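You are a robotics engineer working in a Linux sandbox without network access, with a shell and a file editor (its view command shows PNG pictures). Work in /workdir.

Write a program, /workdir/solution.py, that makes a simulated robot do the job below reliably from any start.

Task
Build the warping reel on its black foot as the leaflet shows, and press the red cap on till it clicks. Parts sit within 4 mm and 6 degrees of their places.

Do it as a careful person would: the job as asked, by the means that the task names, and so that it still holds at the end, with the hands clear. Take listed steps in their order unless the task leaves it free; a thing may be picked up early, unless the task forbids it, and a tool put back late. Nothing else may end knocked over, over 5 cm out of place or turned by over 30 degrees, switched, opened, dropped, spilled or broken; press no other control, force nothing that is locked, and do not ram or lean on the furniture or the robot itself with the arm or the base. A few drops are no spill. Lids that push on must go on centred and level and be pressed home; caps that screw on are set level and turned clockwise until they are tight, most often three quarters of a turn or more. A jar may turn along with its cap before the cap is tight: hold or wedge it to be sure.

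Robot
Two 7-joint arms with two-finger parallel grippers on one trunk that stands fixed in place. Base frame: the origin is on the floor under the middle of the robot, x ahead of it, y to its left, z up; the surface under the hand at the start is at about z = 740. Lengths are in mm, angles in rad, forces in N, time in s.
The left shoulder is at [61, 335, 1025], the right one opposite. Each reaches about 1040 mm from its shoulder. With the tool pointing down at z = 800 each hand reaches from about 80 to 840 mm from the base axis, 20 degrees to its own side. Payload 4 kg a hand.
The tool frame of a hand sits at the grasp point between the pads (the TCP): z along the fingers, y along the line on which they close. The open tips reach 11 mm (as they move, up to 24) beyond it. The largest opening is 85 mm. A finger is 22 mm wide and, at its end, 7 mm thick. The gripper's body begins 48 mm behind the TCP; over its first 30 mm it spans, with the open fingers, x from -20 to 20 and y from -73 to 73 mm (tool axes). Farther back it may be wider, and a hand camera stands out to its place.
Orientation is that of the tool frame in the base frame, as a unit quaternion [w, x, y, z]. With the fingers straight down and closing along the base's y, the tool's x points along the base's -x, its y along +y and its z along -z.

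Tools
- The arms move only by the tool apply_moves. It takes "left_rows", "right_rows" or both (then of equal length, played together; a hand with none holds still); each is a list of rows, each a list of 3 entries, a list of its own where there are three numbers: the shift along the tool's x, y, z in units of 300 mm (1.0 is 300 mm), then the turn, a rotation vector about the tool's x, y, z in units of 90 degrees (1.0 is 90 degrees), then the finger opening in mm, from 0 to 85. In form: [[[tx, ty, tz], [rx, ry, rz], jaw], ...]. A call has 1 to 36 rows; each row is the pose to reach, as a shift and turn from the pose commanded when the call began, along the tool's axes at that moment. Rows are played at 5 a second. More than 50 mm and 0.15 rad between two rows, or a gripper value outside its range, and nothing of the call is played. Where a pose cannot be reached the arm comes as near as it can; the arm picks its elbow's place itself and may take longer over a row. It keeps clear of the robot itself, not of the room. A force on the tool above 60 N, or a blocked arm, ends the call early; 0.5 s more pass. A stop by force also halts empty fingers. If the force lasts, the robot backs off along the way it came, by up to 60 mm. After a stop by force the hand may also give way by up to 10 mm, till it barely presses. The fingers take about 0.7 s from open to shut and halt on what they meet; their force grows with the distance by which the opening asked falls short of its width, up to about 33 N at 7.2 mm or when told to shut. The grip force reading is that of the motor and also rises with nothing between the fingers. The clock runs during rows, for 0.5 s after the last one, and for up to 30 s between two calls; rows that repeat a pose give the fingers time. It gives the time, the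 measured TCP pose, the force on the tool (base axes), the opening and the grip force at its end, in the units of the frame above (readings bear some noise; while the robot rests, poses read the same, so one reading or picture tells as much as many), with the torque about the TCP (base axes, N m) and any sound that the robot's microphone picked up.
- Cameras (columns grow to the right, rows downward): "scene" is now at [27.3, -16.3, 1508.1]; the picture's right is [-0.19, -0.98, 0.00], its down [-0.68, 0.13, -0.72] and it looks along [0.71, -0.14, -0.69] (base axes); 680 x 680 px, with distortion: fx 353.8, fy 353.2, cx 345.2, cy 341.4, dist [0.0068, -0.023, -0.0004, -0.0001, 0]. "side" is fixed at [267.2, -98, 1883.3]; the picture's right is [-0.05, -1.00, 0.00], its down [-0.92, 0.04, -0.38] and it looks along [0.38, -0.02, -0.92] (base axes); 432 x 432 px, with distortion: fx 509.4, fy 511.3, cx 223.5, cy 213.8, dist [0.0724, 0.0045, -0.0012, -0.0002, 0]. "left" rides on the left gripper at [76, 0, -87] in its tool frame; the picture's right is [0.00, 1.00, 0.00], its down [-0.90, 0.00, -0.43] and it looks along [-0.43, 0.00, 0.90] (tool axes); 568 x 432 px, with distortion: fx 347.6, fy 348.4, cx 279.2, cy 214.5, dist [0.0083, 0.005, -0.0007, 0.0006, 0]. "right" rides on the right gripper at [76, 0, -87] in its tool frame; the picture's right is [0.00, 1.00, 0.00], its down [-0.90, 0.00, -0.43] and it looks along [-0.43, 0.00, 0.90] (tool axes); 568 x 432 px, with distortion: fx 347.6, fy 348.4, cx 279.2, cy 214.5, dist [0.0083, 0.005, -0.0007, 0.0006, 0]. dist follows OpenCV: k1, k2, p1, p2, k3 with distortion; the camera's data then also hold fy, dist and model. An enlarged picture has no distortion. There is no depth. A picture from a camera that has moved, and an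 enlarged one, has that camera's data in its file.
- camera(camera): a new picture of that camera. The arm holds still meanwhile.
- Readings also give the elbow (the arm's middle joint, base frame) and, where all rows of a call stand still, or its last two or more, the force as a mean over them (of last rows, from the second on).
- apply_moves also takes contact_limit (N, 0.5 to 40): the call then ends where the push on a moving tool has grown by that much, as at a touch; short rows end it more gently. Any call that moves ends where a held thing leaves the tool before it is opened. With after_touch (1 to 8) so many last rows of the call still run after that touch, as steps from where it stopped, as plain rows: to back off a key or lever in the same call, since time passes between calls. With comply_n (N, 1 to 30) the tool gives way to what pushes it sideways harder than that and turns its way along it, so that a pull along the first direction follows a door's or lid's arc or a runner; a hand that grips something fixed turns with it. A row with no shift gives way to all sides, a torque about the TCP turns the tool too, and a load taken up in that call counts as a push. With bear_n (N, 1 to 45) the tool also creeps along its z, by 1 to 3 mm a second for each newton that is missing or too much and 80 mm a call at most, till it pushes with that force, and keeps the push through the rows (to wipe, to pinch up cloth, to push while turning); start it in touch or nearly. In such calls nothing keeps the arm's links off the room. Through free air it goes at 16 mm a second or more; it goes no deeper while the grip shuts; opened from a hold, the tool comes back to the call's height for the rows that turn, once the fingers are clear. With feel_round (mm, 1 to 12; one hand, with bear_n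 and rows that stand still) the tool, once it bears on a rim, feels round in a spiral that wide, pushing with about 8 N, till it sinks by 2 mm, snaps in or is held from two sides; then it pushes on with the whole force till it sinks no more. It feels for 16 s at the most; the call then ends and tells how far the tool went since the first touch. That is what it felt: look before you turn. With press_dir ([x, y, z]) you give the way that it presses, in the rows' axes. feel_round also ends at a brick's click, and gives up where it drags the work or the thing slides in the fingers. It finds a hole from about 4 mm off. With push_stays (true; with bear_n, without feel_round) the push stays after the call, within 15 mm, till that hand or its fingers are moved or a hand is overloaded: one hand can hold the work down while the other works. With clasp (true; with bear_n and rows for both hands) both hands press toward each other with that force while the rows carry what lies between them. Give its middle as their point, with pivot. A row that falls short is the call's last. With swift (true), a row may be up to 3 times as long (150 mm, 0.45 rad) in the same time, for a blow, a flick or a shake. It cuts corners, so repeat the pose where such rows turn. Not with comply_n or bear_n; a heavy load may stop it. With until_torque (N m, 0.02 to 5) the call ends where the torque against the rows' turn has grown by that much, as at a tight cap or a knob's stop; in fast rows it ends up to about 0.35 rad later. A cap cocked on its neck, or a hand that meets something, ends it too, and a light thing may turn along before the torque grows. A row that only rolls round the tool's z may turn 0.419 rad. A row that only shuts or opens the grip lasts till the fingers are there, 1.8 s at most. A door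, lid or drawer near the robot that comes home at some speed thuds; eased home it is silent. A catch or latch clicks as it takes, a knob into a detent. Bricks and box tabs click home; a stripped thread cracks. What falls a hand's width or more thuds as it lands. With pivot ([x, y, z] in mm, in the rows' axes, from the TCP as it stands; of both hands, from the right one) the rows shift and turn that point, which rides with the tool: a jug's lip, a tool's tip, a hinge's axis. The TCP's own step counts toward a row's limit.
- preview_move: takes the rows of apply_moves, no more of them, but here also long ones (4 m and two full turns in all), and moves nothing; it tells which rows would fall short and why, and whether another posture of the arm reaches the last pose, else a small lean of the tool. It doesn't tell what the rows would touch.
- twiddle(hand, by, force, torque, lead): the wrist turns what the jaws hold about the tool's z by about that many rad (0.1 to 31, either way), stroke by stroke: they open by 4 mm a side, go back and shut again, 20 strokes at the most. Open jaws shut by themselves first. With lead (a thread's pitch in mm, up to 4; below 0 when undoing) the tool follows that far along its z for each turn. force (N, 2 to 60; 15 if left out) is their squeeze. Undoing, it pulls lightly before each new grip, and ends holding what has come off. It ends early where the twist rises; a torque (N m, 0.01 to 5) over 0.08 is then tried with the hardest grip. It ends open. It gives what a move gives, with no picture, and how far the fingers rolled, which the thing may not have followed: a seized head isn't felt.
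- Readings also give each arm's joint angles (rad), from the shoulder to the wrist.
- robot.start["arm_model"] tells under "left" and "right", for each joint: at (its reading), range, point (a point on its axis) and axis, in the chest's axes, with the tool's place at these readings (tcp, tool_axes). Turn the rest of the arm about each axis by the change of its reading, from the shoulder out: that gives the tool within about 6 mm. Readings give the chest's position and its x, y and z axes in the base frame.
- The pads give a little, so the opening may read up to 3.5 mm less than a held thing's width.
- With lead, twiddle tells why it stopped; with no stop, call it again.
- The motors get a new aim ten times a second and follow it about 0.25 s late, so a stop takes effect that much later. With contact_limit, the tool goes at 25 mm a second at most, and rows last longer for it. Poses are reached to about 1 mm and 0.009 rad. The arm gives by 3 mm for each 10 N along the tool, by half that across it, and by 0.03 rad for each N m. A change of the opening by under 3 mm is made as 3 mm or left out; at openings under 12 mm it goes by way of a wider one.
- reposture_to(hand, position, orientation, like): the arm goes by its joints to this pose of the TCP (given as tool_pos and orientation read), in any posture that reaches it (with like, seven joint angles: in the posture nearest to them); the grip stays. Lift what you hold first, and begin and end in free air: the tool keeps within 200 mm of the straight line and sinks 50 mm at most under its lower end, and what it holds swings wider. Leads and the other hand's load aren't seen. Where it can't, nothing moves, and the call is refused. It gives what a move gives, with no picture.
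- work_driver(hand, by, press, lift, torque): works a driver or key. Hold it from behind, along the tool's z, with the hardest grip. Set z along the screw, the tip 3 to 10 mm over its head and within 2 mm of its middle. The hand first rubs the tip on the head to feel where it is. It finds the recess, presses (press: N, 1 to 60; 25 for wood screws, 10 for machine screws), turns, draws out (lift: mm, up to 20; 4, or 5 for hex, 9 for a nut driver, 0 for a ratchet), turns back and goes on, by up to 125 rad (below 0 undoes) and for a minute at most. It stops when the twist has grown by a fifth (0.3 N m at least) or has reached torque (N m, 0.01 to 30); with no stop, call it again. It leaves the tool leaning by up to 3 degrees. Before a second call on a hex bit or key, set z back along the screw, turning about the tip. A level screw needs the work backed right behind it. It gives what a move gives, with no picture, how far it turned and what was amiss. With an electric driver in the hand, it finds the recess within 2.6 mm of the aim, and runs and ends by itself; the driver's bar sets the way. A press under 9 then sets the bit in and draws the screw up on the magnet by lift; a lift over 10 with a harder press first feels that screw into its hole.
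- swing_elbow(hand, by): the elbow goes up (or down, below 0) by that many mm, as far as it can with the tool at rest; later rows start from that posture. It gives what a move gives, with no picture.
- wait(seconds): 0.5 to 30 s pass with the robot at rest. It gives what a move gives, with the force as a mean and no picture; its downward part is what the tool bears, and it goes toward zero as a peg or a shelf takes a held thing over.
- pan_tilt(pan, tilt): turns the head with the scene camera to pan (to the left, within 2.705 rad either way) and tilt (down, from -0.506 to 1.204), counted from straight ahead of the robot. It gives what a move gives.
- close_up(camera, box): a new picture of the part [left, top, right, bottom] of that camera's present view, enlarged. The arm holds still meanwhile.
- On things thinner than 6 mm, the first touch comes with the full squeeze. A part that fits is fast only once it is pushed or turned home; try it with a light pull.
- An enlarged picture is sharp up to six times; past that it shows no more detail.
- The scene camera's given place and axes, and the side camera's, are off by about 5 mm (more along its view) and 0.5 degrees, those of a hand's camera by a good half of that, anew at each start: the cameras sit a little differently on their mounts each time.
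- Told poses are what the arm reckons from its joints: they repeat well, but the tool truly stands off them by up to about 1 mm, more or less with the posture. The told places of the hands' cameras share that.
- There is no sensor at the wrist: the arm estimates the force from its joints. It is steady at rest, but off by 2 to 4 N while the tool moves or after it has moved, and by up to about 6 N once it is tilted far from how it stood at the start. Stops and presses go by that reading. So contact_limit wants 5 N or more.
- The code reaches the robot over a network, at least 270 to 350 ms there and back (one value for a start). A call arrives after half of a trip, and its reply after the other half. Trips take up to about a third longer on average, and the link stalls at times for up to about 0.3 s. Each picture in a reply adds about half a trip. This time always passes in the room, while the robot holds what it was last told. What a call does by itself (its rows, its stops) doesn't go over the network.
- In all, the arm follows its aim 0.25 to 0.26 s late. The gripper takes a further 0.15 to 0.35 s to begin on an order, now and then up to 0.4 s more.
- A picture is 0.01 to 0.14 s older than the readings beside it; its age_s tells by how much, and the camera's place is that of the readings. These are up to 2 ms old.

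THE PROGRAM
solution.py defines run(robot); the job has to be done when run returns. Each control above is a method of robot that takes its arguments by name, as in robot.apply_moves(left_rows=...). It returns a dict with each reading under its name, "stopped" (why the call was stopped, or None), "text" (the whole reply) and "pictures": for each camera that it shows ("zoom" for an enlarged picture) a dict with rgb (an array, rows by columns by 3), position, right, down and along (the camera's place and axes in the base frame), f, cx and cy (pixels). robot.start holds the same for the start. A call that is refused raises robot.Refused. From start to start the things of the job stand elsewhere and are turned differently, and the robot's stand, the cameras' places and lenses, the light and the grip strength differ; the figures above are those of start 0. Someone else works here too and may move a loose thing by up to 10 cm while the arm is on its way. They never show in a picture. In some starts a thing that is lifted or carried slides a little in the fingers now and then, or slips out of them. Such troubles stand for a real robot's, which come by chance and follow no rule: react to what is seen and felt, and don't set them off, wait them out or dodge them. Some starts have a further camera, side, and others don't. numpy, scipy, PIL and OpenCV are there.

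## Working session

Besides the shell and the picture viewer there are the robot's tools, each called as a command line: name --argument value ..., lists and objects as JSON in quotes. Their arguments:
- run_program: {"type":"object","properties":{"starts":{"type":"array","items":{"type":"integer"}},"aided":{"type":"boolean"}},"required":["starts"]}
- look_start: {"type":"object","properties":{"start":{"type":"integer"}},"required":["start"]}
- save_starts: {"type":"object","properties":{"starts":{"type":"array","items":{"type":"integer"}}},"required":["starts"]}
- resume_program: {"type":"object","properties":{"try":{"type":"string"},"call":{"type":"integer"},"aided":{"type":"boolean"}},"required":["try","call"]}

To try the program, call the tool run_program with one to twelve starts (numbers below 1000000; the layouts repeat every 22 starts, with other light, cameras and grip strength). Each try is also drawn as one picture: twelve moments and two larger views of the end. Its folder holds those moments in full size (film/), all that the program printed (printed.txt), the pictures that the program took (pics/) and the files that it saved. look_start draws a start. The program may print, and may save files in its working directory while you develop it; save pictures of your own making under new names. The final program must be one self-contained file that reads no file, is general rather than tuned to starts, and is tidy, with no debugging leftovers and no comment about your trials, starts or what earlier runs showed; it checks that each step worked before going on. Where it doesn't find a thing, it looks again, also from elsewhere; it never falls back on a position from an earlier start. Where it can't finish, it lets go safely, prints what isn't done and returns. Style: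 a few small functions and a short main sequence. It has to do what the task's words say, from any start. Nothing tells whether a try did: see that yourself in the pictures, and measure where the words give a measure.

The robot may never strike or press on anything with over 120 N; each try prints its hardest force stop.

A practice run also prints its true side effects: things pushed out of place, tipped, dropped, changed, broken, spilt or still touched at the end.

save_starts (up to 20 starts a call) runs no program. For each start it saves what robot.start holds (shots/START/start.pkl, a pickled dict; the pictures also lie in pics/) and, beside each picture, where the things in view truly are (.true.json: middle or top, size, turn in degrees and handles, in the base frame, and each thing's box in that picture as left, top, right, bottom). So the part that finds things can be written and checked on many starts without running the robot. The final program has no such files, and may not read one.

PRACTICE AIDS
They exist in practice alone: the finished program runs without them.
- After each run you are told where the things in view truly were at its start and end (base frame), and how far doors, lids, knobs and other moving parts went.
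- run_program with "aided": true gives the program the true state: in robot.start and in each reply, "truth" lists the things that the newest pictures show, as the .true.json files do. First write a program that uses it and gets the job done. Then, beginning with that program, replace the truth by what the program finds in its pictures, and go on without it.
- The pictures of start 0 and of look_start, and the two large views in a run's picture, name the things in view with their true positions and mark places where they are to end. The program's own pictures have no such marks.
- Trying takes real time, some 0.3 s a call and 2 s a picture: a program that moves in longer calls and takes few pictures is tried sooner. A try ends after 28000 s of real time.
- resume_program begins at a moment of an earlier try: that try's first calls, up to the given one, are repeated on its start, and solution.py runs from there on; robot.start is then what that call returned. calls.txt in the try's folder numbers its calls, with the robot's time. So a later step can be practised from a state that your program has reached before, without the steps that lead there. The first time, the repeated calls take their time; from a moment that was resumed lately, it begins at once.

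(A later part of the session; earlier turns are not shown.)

run_program --starts '[0]' --aided true

```text
start 0: the program ran to its end; ended at 146 s after 78 calls; force stops 0; side effects: wr ring is still touched; picture: runs/005_start0/film.png
truly, at the start (base frame, mm): reel foot middle [694.0, -137.0, 841.0], turned -45.0 degrees; cross arm middle [712.0, 102.0, 755.0], turned 1.0 degrees; cross arm middle [711.0, 158.0, 755.0], turned 1.0 degrees; cross arm middle [710.0, 214.0, 755.0], turned 1.0 degrees; cross arm middle [709.0, 270.0, 755.0], turned 1.0 degrees; reel stave middle [710.0, -330.0, 824.0], turned -90.0 degrees; reel stave middle [710.0, -390.0, 824.0], turned -90.0 degrees; reel stave middle [768.0, -330.0, 824.0], turned -90.0 degrees; reel stave middle [768.0, -390.0, 824.0], turned -90.0 degrees; white bearing ring middle [624.0, -357.0, 750.0], turned 104.0 degrees; red end cap middle [585.0, -419.0, 752.0], turned -33.0 degrees; arm board middle [710.0, 186.0, 743.0], turned -89.0 degrees
truly, at the end (base frame, mm): reel foot middle [694.0, -137.0, 841.0], turned -45.0 degrees; cross arm middle [712.0, 102.0, 755.0], turned 1.0 degrees; cross arm middle [711.0, 158.0, 755.0], turned 1.0 degrees; cross arm middle [710.0, 214.0, 755.0], turned 1.0 degrees; cross arm middle [709.0, 270.0, 755.0], turned 1.0 degrees; reel stave middle [710.0, -330.0, 824.0], turned -90.0 degrees; reel stave middle [710.0, -390.0, 824.0], turned -90.0 degrees; reel stave middle [768.0, -330.0, 824.0], turned -90.0 degrees; reel stave middle [768.0, -390.0, 824.0], turned -90.0 degrees; white bearing ring middle [395.0, -557.0, 1011.0], turned 84.0 degrees; red end cap middle [585.0, -419.0, 752.0], turned -33.0 degrees; blue towel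 middle [640.0, 467.0, 766.0], its own corners [[584.0, 380.0, 749.0], [617.0, 435.0, 741.0], [675.0, 550.0, 741.0], [580.0, 430.0, 754.0]], 16% lying open
     stave [709.0, -330.7, 823.1] yaw 0.0 lean [-0.0, 0.1] True 0.7
[94s #45]       stave [767.0, -390.7, 823.1] yaw 0.0 lean [-0.3, 0.4] True 0.72
[94s #45]       stave [767.0, -330.9, 822.9] yaw 0.0 lean [-0.2, 0.4] True 0.69
[94s #45]       rack [698.1, -360.5, 740.0] yaw 0.0 lean [-0.0, 0.0] False 0.6
[94s #45] TAKE bearing ring [622.8, -357.4, 750.2] yaw 0.1 lean [7.1, -2.0] at [617.3, -355.9, 768.2] head -15 tilt 48
[103s #49]    fit take bearing ring [623.1, -357.1, 749.9] yaw 0.1 lean [6.8, -1.9] 0.91
[116s #57] took right 53.9 at [617.2, -356.0, 813.2] head -15 tilt 48 [0.744, 0.986, 0.953, 2.253, 0.443, -0.693, -1.121]
[124s #63] held bearing ring [683.3, -101.0, 959.3] yaw 29.9 lean [-4.3, -1.1] moved [ 0.2 -0.2 -0.4] [ 1.1 -4.3  0. ] 0.94
[124s #63]    fit follow_reel foot [692.7, -136.5, 740.0] yaw 0.0 lean [0.0, 0.0] 0.71
[124s #63]    fit measure_seat x [693.0, -136.5, 740.0] yaw 0.0 lean [0.0, -0.0] 0.0
[124s #63] seat False at [675.0, -102.9, 977.1] head 15 tilt 55 [0.967, 0.599, 0.805, 1.96, 0.754, -0.351, -1.068]
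the seat of the bearing ring doesn't show
[127s #67] held bearing ring [682.6, -100.0, 958.4] yaw 29.9 lean [-2.4, -0.8] moved [ 0.2 -0.5 -0.9] [ 0.6 -2.6  0. ] 0.93
[127s #67]    fit follow_reel foot [693.1, -137.9, 740.0] yaw 0.0 lean [-0.0, 0.0] 0.71
[127s #67]    fit measure_seat x [693.1, -137.9, 740.0] yaw 0.0 lean [0.0, 0.0] 0.0
[127s #67] seat False at [675.5, -101.1, 977.8] head 15 tilt 50 [0.801, 0.525, 0.56, 1.88, 1.025, -0.162, -1.257]
the seat of the bearing ring doesn't show
[131s #71] held bearing ring [682.6, -100.2, 958.9] yaw 29.8 lean [-0.1, 0.2] moved [-0.2  0.2  0. ] [-0.2 -0.   0. ] 0.94
[131s #71]    fit follow_reel foot [693.1, -137.8, 740.0] yaw 0.0 lean [-0.0, -0.0] 0.74
[131s #71]    fit measure_seat x [693.1, -137.8, 740.0] yaw 0.0 lean [0.0, 0.0] 0.0
[131s #71] seat False at [676.5, -101.2, 978.5] head 15 tilt 48 [0.539, 0.487, 0.19, 1.824, 1.183, 0.024, -1.323]
the seat of the bearing ring doesn't show
[136s #75] held bearing ring [702.8, -173.9, 959.4] yaw 29.9 lean [0.0, -0.1] moved [-0.1 -0.1 -0.1] [ 0.3  0.  -0. ] 0.93
[136s #75]    fit follow_reel foot [695.7, -138.1, 740.0] yaw -0.0 lean [0.0, 0.0] 0.7
[136s #75]    fit measure_seat x [695.7, -138.1, 740.0] yaw 0.0 lean [0.0, 0.0] 0.0
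[136s #75] seat False at [696.8, -174.8, 979.1] head 15 tilt 48 [0.188, 0.48, -0.049, 1.829, 1.258, -0.007, -1.223]
the seat of the bearing ring doesn't show
not done: bearing ring
[146s #78] END wall 203 cpu 11
```

```bash
cd /workdir && wc -l dev/*.py && cat dev/p1_geom.py
```

```text
   34 dev/base0.py
   26 dev/dbg.py
    2 dev/env.py
   79 dev/footer.py
   12 dev/mont.py
  260 dev/p1_geom.py
  196 dev/p2_vision.py
  177 dev/p3_find.py
  171 dev/p4_hand.py
   60 dev/p5_grip.py
  162 dev/p6_bench.py
  232 dev/p7_job.py
    8 dev/pic.py
 1419 total
"""Builds the warping reel: ring, lower cross, four staves, upper cross, cap.

Every part is found by its colour and measured by fitting its edges to pictures of a hand camera.
Just before it goes on, the held part and its seat are measured in the same picture.
Lengths are in mm, angles in degrees; a pose is a 4 x 4 matrix in the base frame.
"""
from functools import cached_property, lru_cache
from itertools import chain, product

import cv2
import numpy as np
from numpy.linalg import inv, norm
from scipy.optimize import least_squares
from scipy.spatial import ConvexHull
from scipy.spatial.transform import Rotation

TABLE_Z = 740.0
UP = np.array([0.0, 0.0, 1.0])


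# ---------------------------------------------------------------- poses

def frame(at=(0, 0, 0), axes=np.eye(3)):
    pose = np.eye(4)
    pose[:3, :3], pose[:3, 3] = axes, at
    return pose


def shift(x=0.0, y=0.0, z=0.0):
    return frame((x, y, z))


def turn(x=0.0, y=0.0, z=0.0, about=(0, 0, 0)):
    """The turn by a rotation vector about a point."""
    axes = Rotation.from_rotvec([x, y, z], degrees=True).as_matrix()
    return frame(about - axes @ about, axes)


def turn_of(pose):
    return Rotation.from_matrix(pose[:3, :3]).as_rotvec(degrees=True)


def carry(pose, points):
    return np.asarray(points, float) @ pose[:3, :3].T + pose[:3, 3]


def unit(vectors):
    return vectors / np.maximum(norm(vectors, axis=-1, keepdims=True), 1e-9)


def bearing(vector):
    return np.degrees(np.arctan2(vector[1], vector[0]))


def angle_between(a, b):
    return np.degrees(np.arccos(np.clip(unit(a) @ unit(b), -1, 1)))


def wrapped(angle, period=360.0):
    return (angle + period / 2) % period - period / 2


def between(start, end, share):
    """The pose that lies this share of the straight way from one pose to another."""
    axes = start[:3, :3] @ turn(*(share * turn_of(inv(start) @ end)))[:3, :3]
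    return frame(start[:3, 3] + share * (end[:3, 3] - start[:3, 3]), axes)


def pointing(heading, tilt):
    """Tool axes with the fingers tilted from straight down toward a heading, and the camera on top."""
    return turn(z=heading) @ turn(y=-tilt) @ turn(x=180)


# ---------------------------------------------------------------- shapes

def line(start, end, spacing):
    """Points along a line, each followed by its direction."""
    start, end = np.asarray(start, float), np.asarray(end, float)
    count = max(int(round(norm(end - start) / spacing)), 1)
    points = start + np.outer((np.arange(count) + 0.5) / count, end - start)
    return np.hstack([points, np.tile(unit(end - start), (count, 1))])


def circle(radius, z, x=0.0, count=None):
    """Points round a level circle, each followed by its direction."""
    count = count or int(np.clip(8 * radius, 24, 96))
    angle = np.arange(count) * 2 * np.pi / count
    cos, sin, zero = np.cos(angle), np.sin(angle), np.zeros(count)
    return np.c_[x + radius * cos, radius * sin, zero + z, -sin, cos, zero]


def box(xs, ys, zs):
    return np.array(list(product(xs, ys, zs)), float)


def prism_edges(outline, half_width, spacing):
    """The edges of an outline in x and z that is drawn out along y."""
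    edges = [line((x, -half_width, z), (x, half_width, z), spacing / 1.5) for x, z in outline]
    for (x0, z0), (x1, z1), y in zip(outline * 2, (outline[1:] + outline[:1]) * 2,
                                     np.repeat([-half_width, half_width], len(outline))):
        edges.append(line((x0, y, z0), (x1, y, z1), spacing))
    return np.vstack(edges)


class Shape:
    """A solid made of convex pieces, each given by its corners, with the edges that show in a picture."""

    def __init__(self, pieces, edges=np.empty((0, 6)), name="", colour=""):
        self.pieces, self.sharp_edges, self.name, self.colour = pieces, edges, name, colour
        self.hulls = [ConvexHull(piece) for piece in pieces]
        self.planes = [np.unique(hull.equations.round(4), axis=0) for hull in self.hulls]
        self.corners = np.vstack(pieces)

    @cached_property
    def skin(self):
        """Points on the surface, close enough together to test for collisions."""
        points = [self.corners]
        for hull in self.hulls:
            ends = {tuple(sorted((face[k], face[k - 1]))) for face in hull.simplices for k in range(3)}
            points += [line(hull.points[a], hull.points[b], 8)[:, :3] for a, b in ends]
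        points = np.vstack(points)
        cells = np.unique(np.floor(points / 5), axis=0, return_index=True)[1]
        return np.vstack([self.corners, points[cells]])

    def edges(self, eye):
        return self.sharp_edges

    def gap(self, points):
        """How far each point is outside the solid, or somewhat less."""
        return np.min([(points @ planes[:, :3].T + planes[:, 3]).max(1) for planes in self.planes], axis=0)

    def hides(self, points, eye, swell):
        """Which points lie behind the solid, swollen by a margin, as seen from the eye."""
        hidden = np.zeros(len(points), bool)
        for planes in self.planes:
            outside = points @ planes[:, :3].T + planes[:, 3] - swell
            slope = (eye - points) @ planes[:, :3].T
            crossing = -outside / np.where(np.abs(slope) < 1e-9, 1e-9, slope)
            enter = np.where(slope < 0, crossing, 0).max(1)
            leave = np.where(slope >= 0, crossing, 0.85).min(1)
            hidden |= np.maximum(enter, 0) < np.minimum(leave, 0.85)
        return hidden


class Turned(Shape):
    """A solid of revolution about z, given as convex sections, each a list of (radius, z)."""

    def __init__(self, sections, bores=(), name="", colour=""):
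        self.sections = sections
        pieces = [np.vstack([circle(r, z, count=20)[:, :3] for r, z in section]) for section in sections]
        rims = sorted({rim for section in sections for rim in section} | set(bores))
        super().__init__(pieces, np.vstack([circle(r, z) for r, z in rims]), name, colour)

    def edges(self, eye):
        """The rims, and the outlines of the walls as seen from the eye."""
        edges = [self.sharp_edges]
        for section in self.sections:
            for (r0, z0), (r1, z1) in zip(section, section[1:]):
                cos = (r0 + (r1 - r0) * (eye[2] - z0) / (z1 - z0)) / max(norm(eye[:2]), 1e-6)
                for side in (-1, 1) if abs(cos) < 1 else ():
                    angle = np.arctan2(eye[1], eye[0]) + side * np.arccos(cos)
                    x, y = np.cos(angle), np.sin(angle)
                    spacing = 2.5 if z1 - z0 > 30 else 1.0
                    edges.append(line((r0 * x, r0 * y, z0), (r1 * x, r1 * y, z1), spacing))
        return np.vstack(edges)


class Thing:
    """A shape at a pose; `sure` tells that the pose was measured from close by."""

    def __init__(self, shape, pose):
        self.shape, self.pose, self.sure = shape, pose, False

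    @property
    def at(self):
        return self.pose[:3, 3]

    def gap(self, points):
        """The least distance of these points from the thing, up to 30 mm."""
        local = carry(inv(self.pose), points)
        corners = self.shape.corners
        near = local[((local > corners.min(0) - 30) & (local < corners.max(0) + 30)).all(1)]
        return min(self.shape.gap(near).min(), 30.0) if len(near) else 30.0

    def clearance(self, others):
        skin = carry(self.pose, self.shape.skin)
        gaps = [other.gap(skin) for other in others]
        gaps += [self.gap(carry(other.pose, other.shape.skin)) for other, gap in zip(others, gaps) if gap < 30]
        return min(gaps, default=30.0)

    def lowest(self):
        return carry(self.pose, self.shape.corners)[:, 2].min()

    def hides(self, points, eye, swell):
        back = inv(self.pose)
        return self.shape.hides(carry(back, points), carry(back, eye), swell)


# ---------------------------------------------------------------- the parts of the kit and the hand

HOLE_X, NOTCH_X = 116.0, 13.7
BOSS_TOP, AXLE_TOP = 26.0, 202.0

FOOT = Turned([[(78, 0), (78, 12), (30, 18)], [(30, 18), (26, BOSS_TOP)],
               [(5, BOSS_TOP), (5, 190), (4, 191.5)], [(3, 191.5), (3, 200), (2, AXLE_TOP)]],
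              name="foot", colour="grey")
RING = Turned([[(26.9, -4), (26.9, 4)]], [(5.3, -4), (5.3, 4)], "bearing ring", "white")
STAVE = Turned([[(2.5, -76), (5, -71), (5, -60)], [(9, -60), (9, 60)], [(5, 60), (5, 71), (2.5, 76)]],
               name="stave", colour="tan")
CAP = Turned([[(11, -9), (11, 5), (6.5, 9)]], [(3.3, -9)], "cap", "red")
ARM = Shape([box((-130, -NOTCH_X), (-13, 13), (-9, 9)), box((NOTCH_X, 130), (-13, 13), (-9, 9)),
             box((-20, 20), (-13, 13), (-9, 0))],
            np.vstack([prism_edges([(-130, -9), (130, -9), (130, 9), (NOTCH_X, 9), (NOTCH_X, 0), (-NOTCH_X, 0),
                                    (-NOTCH_X, 9), (-130, 9)], 13, 3)]
                      + [circle(5.6, z, x) for x, top in ((-HOLE_X, 9), (0, 0), (HOLE_X, 9)) for z in (-9, top)]),
            "cross arm", "orange")
ARM_MIDDLE = Shape(ARM.pieces, ARM.sharp_edges[np.abs(ARM.sharp_edges[:, 0]) < 15])
ARM_END = Shape([box((-40, 14), (-13, 13), (-9, 9))],
                ARM.sharp_edges[ARM.sharp_edges[:, 0] > HOLE_X - 25] - (HOLE_X, 0, 0, 0, 0, 0))
AXLE_TIP = Turned([[(5, 188), *FOOT.sections[2][1:]], FOOT.sections[3]])
RACK = Shape([box((-105, 105), (-80, 80), (0, 6)), box((-11, 89), (-52, 52), (6, 24))],
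             np.vstack([prism_edges([(-105, 0), (105, 0), (105, 6), (-105, 6)], 80, 5),
                        prism_edges([(-11, 6), (89, 6), (89, 24), (-11, 24)], 52, 5)]), "rack", "tan")
RACK_HOLES = [(x, y, 84.0) for x in (10, 68) for y in (-30, 30)]
LEAFLET = Shape([np.vstack([box((0, 193), (-210, 210), (0,)), box((94, 99), (-210, 210), (265,))])],
                prism_edges([(0, 0), (96, 265)], 210, 8))

CAMERA_MOUNT = shift(76, 0, -87) @ turn(y=-25.5) @ turn(z=90)
WRIST_BEHIND = 309.5


def tip_reach(opening):
    """How far the finger tips, which move on an arc, reach beyond the TCP."""
    return 23.0 + 57.15 * (np.sqrt(1 - (opening / 114.3 - 0.103) ** 2) - 0.995)


@lru_cache
def finger_tips(opening):
    tip, half = tip_reach(opening), opening / 2
    return Shape([box((-11, 11), (half, half + 7.5), (tip - 38, tip)) * (1, side, 1) for side in (-1, 1)])


@lru_cache
def hand_body(opening):
    """The hand without its finger tips: links, body, cameras and wrist."""
    tip, half = tip_reach(opening), opening / 2
    link = np.vstack([box((-14, 14), (half + 1, half + 10), (tip - 35,)),
                      box((-14, 14), (half + 1, half + 32), (tip - 48, tip - 57)),
                      box((-20, 20), (5, 62 + opening / 9), (-64, -92))])
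    barrel = [np.vstack([circle(r, z, count=10)[:, :3] for z in zs])
              for r, zs in ((42, (-90, -150)), (46, (-150, -260)), (62, (-260, -365)))]
    return Shape([link, link * (1, -1, 1), box((-20, 20), (-25, 25), (-90, -48)), *barrel,
                  carry(CAMERA_MOUNT, box((-20, 20), (-14, 14), (-27, 0))), box((30, 78), (-8, 8), (-130, -100)),
                  box((30, 86), (-48, 48), (-170, -135)), box((-55, -30), (-18, 18), (-120, -76))])


def hand_at(pose, opening):
    return [Thing(finger_tips(round(opening)), pose), Thing(hand_body(round(opening)), pose)]
```

```bash
cd /workdir && cat dev/p2_vision.py dev/p3_find.py
```

```text
# ---------------------------------------------------------------- pictures

HUES = {"green": (-0.17, 0.19), "grey": (0.03, 0.03), "tan": (0.19, 0.33), "orange": (0.45, 0.58),
        "red": (0.80, 0.12)}


class View:
    """A picture without distortion, with its camera's pose and the hand that shows in it."""

    def __init__(self, picture, correction=np.eye(4), hand=()):
        self.f, self.centre, self.hand = picture["f"], np.array([picture["cx"], picture["cy"]]) - 0.5, list(hand)
        self.rgb = np.ascontiguousarray(picture["rgb"]).astype(np.float32)
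        if "dist" in picture:
            lens = np.array([[self.f, 0, self.centre[0]], [0, picture["fy"], self.centre[1]], [0, 0, 1]])
            ideal = lens.copy()
            ideal[1, 1] = self.f
            maps = cv2.initUndistortRectifyMap(lens, np.array(picture["dist"]), None, ideal,
                                               self.rgb.shape[1::-1], cv2.CV_32FC1)
            self.rgb = cv2.remap(self.rgb, *maps, cv2.INTER_LINEAR, borderMode=cv2.BORDER_REPLICATE)
        axes = Rotation.from_matrix(np.c_[picture["right"], picture["down"], picture["along"]]).as_matrix()
        self.pose = frame(picture["position"], axes) @ correction
        self.eye, self.slopes = self.pose[:3, 3], {}
        self.table = np.ones(self.rgb.shape[:2], np.float32)

    def keep_to(self, corners):
        """Marks the pixels that show the table, given its corners."""
        grid = np.dstack(np.meshgrid(*(np.arange(size) for size in self.table.shape[::-1])))
        places, planes = self.on_level(grid[::4, ::4], TABLE_Z)[..., :2], ConvexHull(corners[:, :2]).equations
        inside = (places @ planes[:, :2].T + planes[:, 2]).max(2) < 0
        self.table = cv2.resize(inside.astype(np.float32), self.table.shape[::-1], interpolation=cv2.INTER_NEAREST)
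        return self

    def pixels(self, points):
        local = (points - self.eye) @ self.pose[:3, :3]
        return self.f * local[..., :2] / np.maximum(local[..., 2:], 1e-3) + self.centre

    def rays(self, pixels):
        flat = (np.asarray(pixels, float) - self.centre) / self.f
        return unit(np.concatenate([flat, np.ones_like(flat[..., :1])], -1) @ self.pose[:3, :3].T)

    def on_level(self, pixels, z):
        rays = self.rays(pixels)
        return self.eye + rays * (z - self.eye[2]) / np.minimum(rays[..., 2:], -1e-3)

    def shows(self, points, things=()):
        """Which points are in the picture, and hidden neither by these things nor by the hand."""
        pixels = self.pixels(points)
        shown = ((pixels > 4) & (pixels < np.array(self.rgb.shape[1::-1]) - 5)).all(1)
        for thing, swell in [(thing, -0.15) for thing in things] + [(thing, 0.8) for thing in self.hand]:
            shown[shown] = ~thing.hides(points[shown], self.eye, swell)
        return shown

    @staticmethod
    def sample(image, pixels):
        grid = pixels.astype(np.float32).reshape(len(pixels), -1, 2)
        return cv2.remap(image, grid, None, cv2.INTER_LINEAR).reshape(pixels.shape[:-1] + image.shape[2:])

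    def contrast(self, pixels, normals, blur):
        """How sharply the colour changes along each normal, for the brightness there."""
        if blur not in self.slopes:
            soft = cv2.GaussianBlur(self.rgb, (0, 0), blur)
            dx, dy = (cv2.Sobel(soft, -1, *order, scale=blur / 8) for order in ((1, 0), (0, 1)))
            light = cv2.GaussianBlur(soft.mean(2), (0, 0), 3 * blur)[..., None] + 40
            self.slopes[blur] = np.dstack([(dx * dx).sum(2), (dx * dy).sum(2), (dy * dy).sum(2)]) / light ** 2
        xx, xy, yy = np.moveaxis(self.sample(self.slopes[blur], pixels), -1, 0)
        x, y = normals[..., 0], normals[..., 1]
        across = np.sqrt(np.maximum(xx * x * x + 2 * xy * x * y + yy * y * y, 0))
        along = np.sqrt(np.maximum(xx * y * y - 2 * xy * x * y + yy * x * x, 0))
        return np.maximum(across - along, 0)

    @cached_property
    def colours(self):
        """A mask for each colour of the kit, with the table's green as the measure of the light."""
        logs = np.log(cv2.GaussianBlur(self.rgb, (0, 0), 1.0) + 4)
        hue, light = -np.diff(logs, axis=2), logs.mean(2)
        nearest = np.argmin([norm(hue - value, axis=2) for value in HUES.values()], axis=0)
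        table = (nearest == 0) & (light > 3.8)
        table_light = np.log(110)
        if table.mean() > 0.03:
            hue, table_light = hue - 0.6 * (np.median(hue[table], 0) - HUES["green"]), np.median(light[table])
            nearest = np.argmin([norm(hue - value, axis=2) for value in HUES.values()], axis=0)
        masks = {name: nearest == k for k, name in enumerate(HUES)}
        masks["white"] = (norm(hue - (0.03, 0.04), axis=2) < 0.16) & (light > min(table_light + 0.35, 5.3))
        masks["grey"] &= ~masks["white"]
        return {name: mask.astype(np.float32) for name, mask in masks.items()}


# ---------------------------------------------------------------- fitting shapes to pictures

def visible_edges(things, view, others):
    """The points and directions of the things' edges that this view should show."""
    edges = []
    for thing in things:
        own = thing.shape.edges(carry(inv(thing.pose), view.eye))
        edges.append(np.hstack([carry(thing.pose, own[:, :3]), own[:, 3:] @ thing.pose[:3, :3].T]))
    edges = np.vstack(edges)
    edges = edges[view.shows(edges[:, :3], [*things, *others])]
    return edges[:, :3], edges[:, 3:]


def project_edges(view, points, directions):
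    pixels = view.pixels(points)
    along = unit(view.pixels(points + 0.2 * directions) - pixels)
    return pixels, along[..., ::-1] * (1, -1)


def edge_scores(things, views, others, moves, blur=1.0):
    """For each move of the things, the share of their edges that the views bear out."""
    moves, total, count = np.array(moves), 0.0, 0
    for view in views:
        points, directions = visible_edges(things, view, others)
        if len(points):
            thin = slice(None, None, 1 + len(points) * len(moves) // 300000)
            axes = moves[:, :3, :3].transpose(0, 2, 1)
            pixels, normals = project_edges(view, points[thin] @ axes + moves[:, None, :3, 3], directions[thin] @ axes)
            contrast = view.contrast(pixels, normals, blur)
            total += (contrast / (contrast + 0.02)).mean(1) * len(points)
            count += len(points)
    return np.zeros(len(moves)) + total / max(count, 40)


def edge_score(things, views, others=()):
    return edge_scores(things, views, others, [np.eye(4)])[0]


def move_all(things, move):
    for thing in things:
        thing.pose = move @ thing.pose


def search(things, views, others, reach, spin=0.0):
    """Shifts the things on the level by up to `reach`, and turns them, to where their edges show best."""
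    scale = max(view.f / norm(things[0].at - view.eye) for view in views)
    step = max(reach / 10, 1.5 / scale)
    blur = float(2 ** np.round(np.log2(max(step * scale * 0.6, 1))))
    offsets = np.arange(-round(reach / step), round(reach / step) + 1) * step
    angles = np.arange(-spin, spin + 0.1, 1.0)
    turns = [turn(z=angle, about=things[0].at) for angle in angles]
    moves = [shift(x, y) @ turned for turned in turns for x, y in product(offsets, offsets)]
    move_all(things, moves[np.argmax(edge_scores(things, views, others, moves, blur))])


def edge_offsets(view, pixels, normals, window):
    """The way along each normal to the nearest clear edge, and how clear it is."""
    steps = np.arange(-2 * window - 1, 2 * window + 1.1, 0.5)
    contrast = view.contrast(pixels[:, None] + steps[:, None] * normals[:, None], normals[:, None], 1.0)
    before, middle, after = contrast[:, :-4], contrast[:, 2:-2], contrast[:, 4:]
    peak = (middle >= contrast[:, 1:-3]) & (middle > contrast[:, 3:-1])
    clear = peak * middle ** 2 / (middle ** 2 + 0.02 ** 2)
    rows, best = np.arange(len(pixels)), np.argmax(clear * np.exp(-0.5 * (steps[2:-2] / window) ** 2), axis=1)
    before, middle, after = before[rows, best], middle[rows, best], after[rows, best]
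    fine = np.clip(0.5 * (after - before) / np.maximum(2 * middle - before - after, 1e-6), -0.5, 0.5)
    return steps[2:-2][best] + fine, clear[rows, best]


def fit(things, views, others, slack, windows=(5, 4, 3, 2, 1.5, 1.5)):
    """Moves the things as one till their edges lie on those in the views; gives the share borne out.

    `slack` tells how far their pose may be off: along x, y, z and about x, y, z.
    """
    slack, moved = np.maximum(np.array(slack, float), 1e-3), np.zeros(6)
    for window in windows:
        pivot, rows, offsets, weights = things[0].at.copy(), [], [], []
        for view in views:
            points, directions = visible_edges(things, view, others)
            if len(points) < 6:
                continue
            pixels, normals = project_edges(view, points, directions)
            offset, clear = edge_offsets(view, pixels, normals, window)
            slope = np.stack([((view.pixels(points + 0.1 * axis) - pixels) * normals).sum(1) * 10
                              for axis in np.eye(3)], axis=1)
            rows.append(np.hstack([slope, np.radians(np.cross(points - pivot, slope))]))
            offsets.append(offset)
            weights.append(clear * min(1.0, 100 / len(points)))
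        if not rows:
            return 0.0
        rows, offsets, weights, step = np.vstack(rows), np.hstack(offsets), np.hstack(weights), np.zeros(6)
        for spread in (window, window * 0.7, window * 0.5, window * 0.5):
            weighted = rows.T * weights / (1 + ((offsets - rows @ step) / spread) ** 2) ** 2
            step = np.linalg.solve(weighted @ rows + np.diag(slack ** -2), weighted @ offsets - moved / slack ** 2)
        move_all(things, shift(*step[:3]) @ turn(*step[3:], about=pivot))
        moved += step
    return edge_score(things, views, others)


def colour_share(thing, views, others):
    """The share of the thing's place in the views that has its colour."""
    core = np.vstack([line(piece.mean(0), corner, 3)[:-1, :3] for piece in thing.shape.pieces for corner in piece])
    core, found = carry(thing.pose, core), []
    for view in views:
        shown = core[view.shows(core, others)]
        if len(shown):
            found += list(view.sample(view.colours[thing.shape.colour], view.pixels(shown)))
    return np.mean(found) if len(found) > 10 else 0.0


# ---------------------------------------------------------------- finding things in pictures

def flat_map(view, mask, z, centre, half, cell):
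    """A mask laid out on a level plane round a centre (rows along x), and the place of each cell."""
    xs, ys = (np.arange(-h, h + 1, cell) + c for h, c in zip(half, centre))
    places = np.dstack([*np.meshgrid(xs, ys, indexing="ij"), np.full((len(xs), len(ys)), z)])
    return view.sample(mask, view.pixels(places)), places


def blobs(mask):
    """The mask's patches as arrays of (column, row), the largest first."""
    count, labels, stats, _ = cv2.connectedComponentsWithStats((mask > 0.5).astype(np.uint8))
    order = 1 + np.argsort(-stats[1:, cv2.CC_STAT_AREA])
    return [np.argwhere(labels == k)[:, ::-1] for k in order[:25] if stats[k, cv2.CC_STAT_AREA] > 12]


def unexplained(view, colour, known):
    """The table's pixels of a colour, but for those of known things of that colour and of the leaflet."""
    mask = view.colours[colour] * view.table
    cover = np.zeros(mask.shape, np.uint8)
    for thing in known:
        for piece in thing.shape.pieces if thing.shape.colour in (colour, "") else ():
            outline = cv2.convexHull(np.clip(view.pixels(carry(thing.pose, piece)), -9000, 9000).astype(np.int32))
            cv2.fillConvexPoly(cover, outline, 1)
    return mask * (cv2.dilate(cover, np.ones((5, 5), np.uint8)) == 0)


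def table_outline(view):
    """The corners of the green table top."""
    green, places = flat_map(view, view.colours["green"], TABLE_Z, (650, 0), (450, 900), 4)
    patches = blobs(cv2.erode(green, np.ones((3, 3), np.uint8)))
    cells = np.vstack([patch for patch in patches if len(patch) > len(patches[0]) / 20])
    corners = cv2.convexHull(places[cells[:, 1], cells[:, 0], :2].astype(np.float32))[:, 0]
    return np.c_[corners, np.full(len(corners), TABLE_Z)]


def find_foot(view):
    """The black foot: the round dark patch whose edges fit best."""
    dark, places = flat_map(view, view.colours["grey"], TABLE_Z + 12, (650, 0), (330, 550), 3)
    x, y = np.mgrid[-34:35, -34:35] * 3.0
    inside, around = np.hypot(x, y) < 72, (np.hypot(x, y) > 86) & (np.hypot(x, y) < 102)
    green = flat_map(view, view.colours["green"], TABLE_Z + 12, (650, 0), (330, 550), 3)[0]
    match = cv2.filter2D(dark, -1, inside / inside.sum()) * cv2.filter2D(green, -1, around / around.sum())
    foot = Thing(FOOT, shift(*places[np.unravel_index(match.argmax(), match.shape)][:2], TABLE_Z))
    search([foot], [view], [], 12)
    return foot if match.max() > 0.3 and fit([foot], [view], [], (5, 5, 0, 0, 0, 0)) > 0.3 else None


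def find_leaflet(view, foot):
    """The leaflet, from the long pale strip that its lower edge makes on the table."""
    pale = np.maximum(view.colours["white"], unexplained(view, "grey", [foot])) * view.table
    strips = best_bars(view, cv2.morphologyEx(pale, cv2.MORPH_CLOSE, np.ones((5, 5))), TABLE_Z, 420, 30, 0.35)
    guesses = [Thing(LEAFLET, frame(strip[:3, 3]) @ turn(z=wrapped(bearing(strip[:3, 1]), 180)) @ shift(-15))
               for strip in strips[:3]]
    return best_of(guesses, [view], [foot], (5, 5, 0, 0, 0, 3), 20)[0] if guesses else None


def best_bars(view, mask, z, length, width, least):
    """Where bars of this size lie on a level, as far as the mask tells: their poses, the clearest first."""
    cell = max(2.0, length / 130, width / 40)
    covered = view.on_level(np.argwhere(mask > 0.5)[::7, ::-1], z)
    covered = covered[(np.abs(covered[:, :2] - (650, 0)) < (420, 800)).all(1)]
    if len(covered) < 10:
        return []
    centre, half = (covered.min(0) + covered.max(0))[:2] / 2, np.ptp(covered, axis=0)[:2] / 2 + 30
    level, places = flat_map(view, mask, z, centre, half, cell)
    unseen = 1 - flat_map(view, np.ones_like(mask), z, centre, half, cell)[0]
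    level += 0.4 * unseen
    count = int((np.hypot(length, width) / 2 + 16) / cell)
    x, y = np.mgrid[-count:count + 1, -count:count + 1] * cell
    yaws, matches = np.arange(-90, 90, 2.5), []
    for yaw in np.radians(yaws):
        along, across = np.abs(x * np.cos(yaw) + y * np.sin(yaw)), np.abs(y * np.cos(yaw) - x * np.sin(yaw))
        bar = (along < length / 2) & (across < width / 2)
        rim = (along < length / 2 + 14) & (across < width / 2 + 12) & ~bar
        kernel = (bar / bar.sum() - 0.5 * rim / rim.sum()).astype(np.float32)
        matches.append(cv2.filter2D(level, -1, kernel, borderType=cv2.BORDER_CONSTANT))
    yaw_at, match = yaws[np.argmax(matches, 0)], np.max(matches, 0)
    poses = []
    while match.max() > least and len(poses) < 6:
        cell_at = np.unravel_index(match.argmax(), match.shape)
        poses.append(frame(places[cell_at]) @ turn(z=yaw_at[cell_at]))
        local = np.abs(carry(inv(poses[-1]), places))
        match[(local[..., 0] < length * 0.6) & (local[..., 1] < width)] = 0
    return poses


def best_of(guesses, views, others, slack, reach, judge=edge_score):
    """Fits each guess, and gives the one that the views bear out best, with its score."""
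    for guess in guesses:
        search([guess], views, others, reach)
        fit([guess], views, others, slack)
    scores = [judge([guess], views, others) for guess in guesses]
    return guesses[np.argmax(scores)], max(scores)


def notch_score(arms, views, others):
    """Like the edge score, with as much weight on the middle of an arm as on all of it."""
    return (edge_score(arms, views, others) + edge_score([Thing(ARM_MIDDLE, arms[0].pose)], views, others)) / 2


def spot_arms(views, known):
    poses = best_bars(views[0], unexplained(views[0], "orange", known), TABLE_Z + 21, 260, 28, 0.5)
    rough = [Thing(ARM, pose @ shift(z=-6)) for pose in poses]
    slack = (4, 4, 4, 1.5, 1.5, 3) if len(views) > 1 else (4, 4, 0, 0, 0, 3)
    for arm in list(rough):
        others = known + [other for other in rough if other is not arm]
        guesses = [Thing(ARM, arm.pose @ shift(z=2 * (roll % 180 > 0)) @ turn(x=roll)) for roll in (0, 180, 90, 270)]
        best, score = best_of(guesses, views, others, slack, 8, notch_score)
        arm.pose = best.pose
        if score < 0.35 or colour_share(arm, views, others) < 0.5:
            rough.remove(arm)
    return rough


def round_patches(view, shape, known, area):
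    """The places of patches of the shape's colour that are about as large as it is."""
    for patch in blobs(unexplained(view, shape.colour, known)):
        place = view.on_level(patch.mean(0), TABLE_Z + 11)
        if 0.25 < len(patch) * (norm(place - view.eye) / view.f) ** 2 / area < 1.8:
            yield place


def spot_ring(views, known):
    slack = (4, 4, 5, 10, 10, 0) if len(views) > 1 else (4, 4, 0, 0, 0, 0)
    guesses = [Thing(RING, frame(place)) for place in round_patches(views[0], RING, known, 2300)][:4]
    if not guesses:
        return []
    ring = best_of(guesses, views, known, slack, 14)[0]
    return [ring] if fit([ring], views, known, slack) > 0.45 and colour_share(ring, views, known) > 0.45 else []


def spot_cap(views, known):
    """The cap may lie any way up, so many attitudes are tried."""
    places = list(round_patches(views[0], CAP, known, 420))
    if not places or len(views) == 1:
        return [Thing(CAP, frame(place)) for place in places[:1]]
    centres = []
    for view in views:
        patches = [patch.mean(0) for patch in blobs(unexplained(view, "red", known)) if len(patch) > 100]
        centres.append(min(patches, key=lambda pixel: norm(pixel - view.pixels(places[0])), default=None))
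    if any(centre is None for centre in centres):
        return []
    across = [np.eye(3) - np.outer(*[view.rays(centre)] * 2) for view, centre in zip(views, centres)]
    place = np.linalg.solve(sum(across), sum(plane @ view.eye for plane, view in zip(across, views)))
    leans = [(0, 0), (180, 0)] + [(tilt, heading) for tilt, step in ((25, 60), (50, 40), (88, 24), (150, 60))
                                  for heading in range(0, 360, step)]
    guesses = [Thing(CAP, frame(place) @ turn(z=heading) @ turn(y=tilt)) for tilt, heading in leans]
    guesses.sort(key=lambda cap: -edge_scores([cap], views, known, [np.eye(4)], 2.0)[0])
    cap = best_of(guesses[:8], views, known, (2, 2, 2, 20, 20, 20), 1.5)[0]
    return [cap] if colour_share(cap, views, known) > 0.5 else []


def spot_rack(views, known):
    """The stave rack: a pale wooden plate that the arms don't lie on."""
    view = views[0]
    wood = cv2.morphologyEx(unexplained(view, "tan", known), cv2.MORPH_OPEN, np.ones((3, 3)))
    poses = best_bars(view, wood, TABLE_Z + 6, 210, 160, 0.5)[:2]
    guesses = [Thing(RACK, pose @ shift(z=-6) @ turn(z=yaw)) for pose in poses for yaw in (0, 90, 180, 270)]
    if not guesses:
        return []
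    for guess in guesses:
        search([guess], views, known, 20, 12)
    rack, score = best_of(guesses, views, known, (4, 4, 0, 0, 0, 3), 4)
    return [rack] if score > 0.35 else []


def staves_in(rack, views, known):
    """The staves that stand in the rack."""
    staves = [Thing(STAVE, rack.pose @ shift(*hole)) for hole in RACK_HOLES]
    for stave in list(staves):
        others = known + [rack] + [other for other in staves if other is not stave]
        if fit([stave], views, others, (1, 1, 1, 1, 1, 0)) < 0.4:
            staves.remove(stave)
    return staves
```

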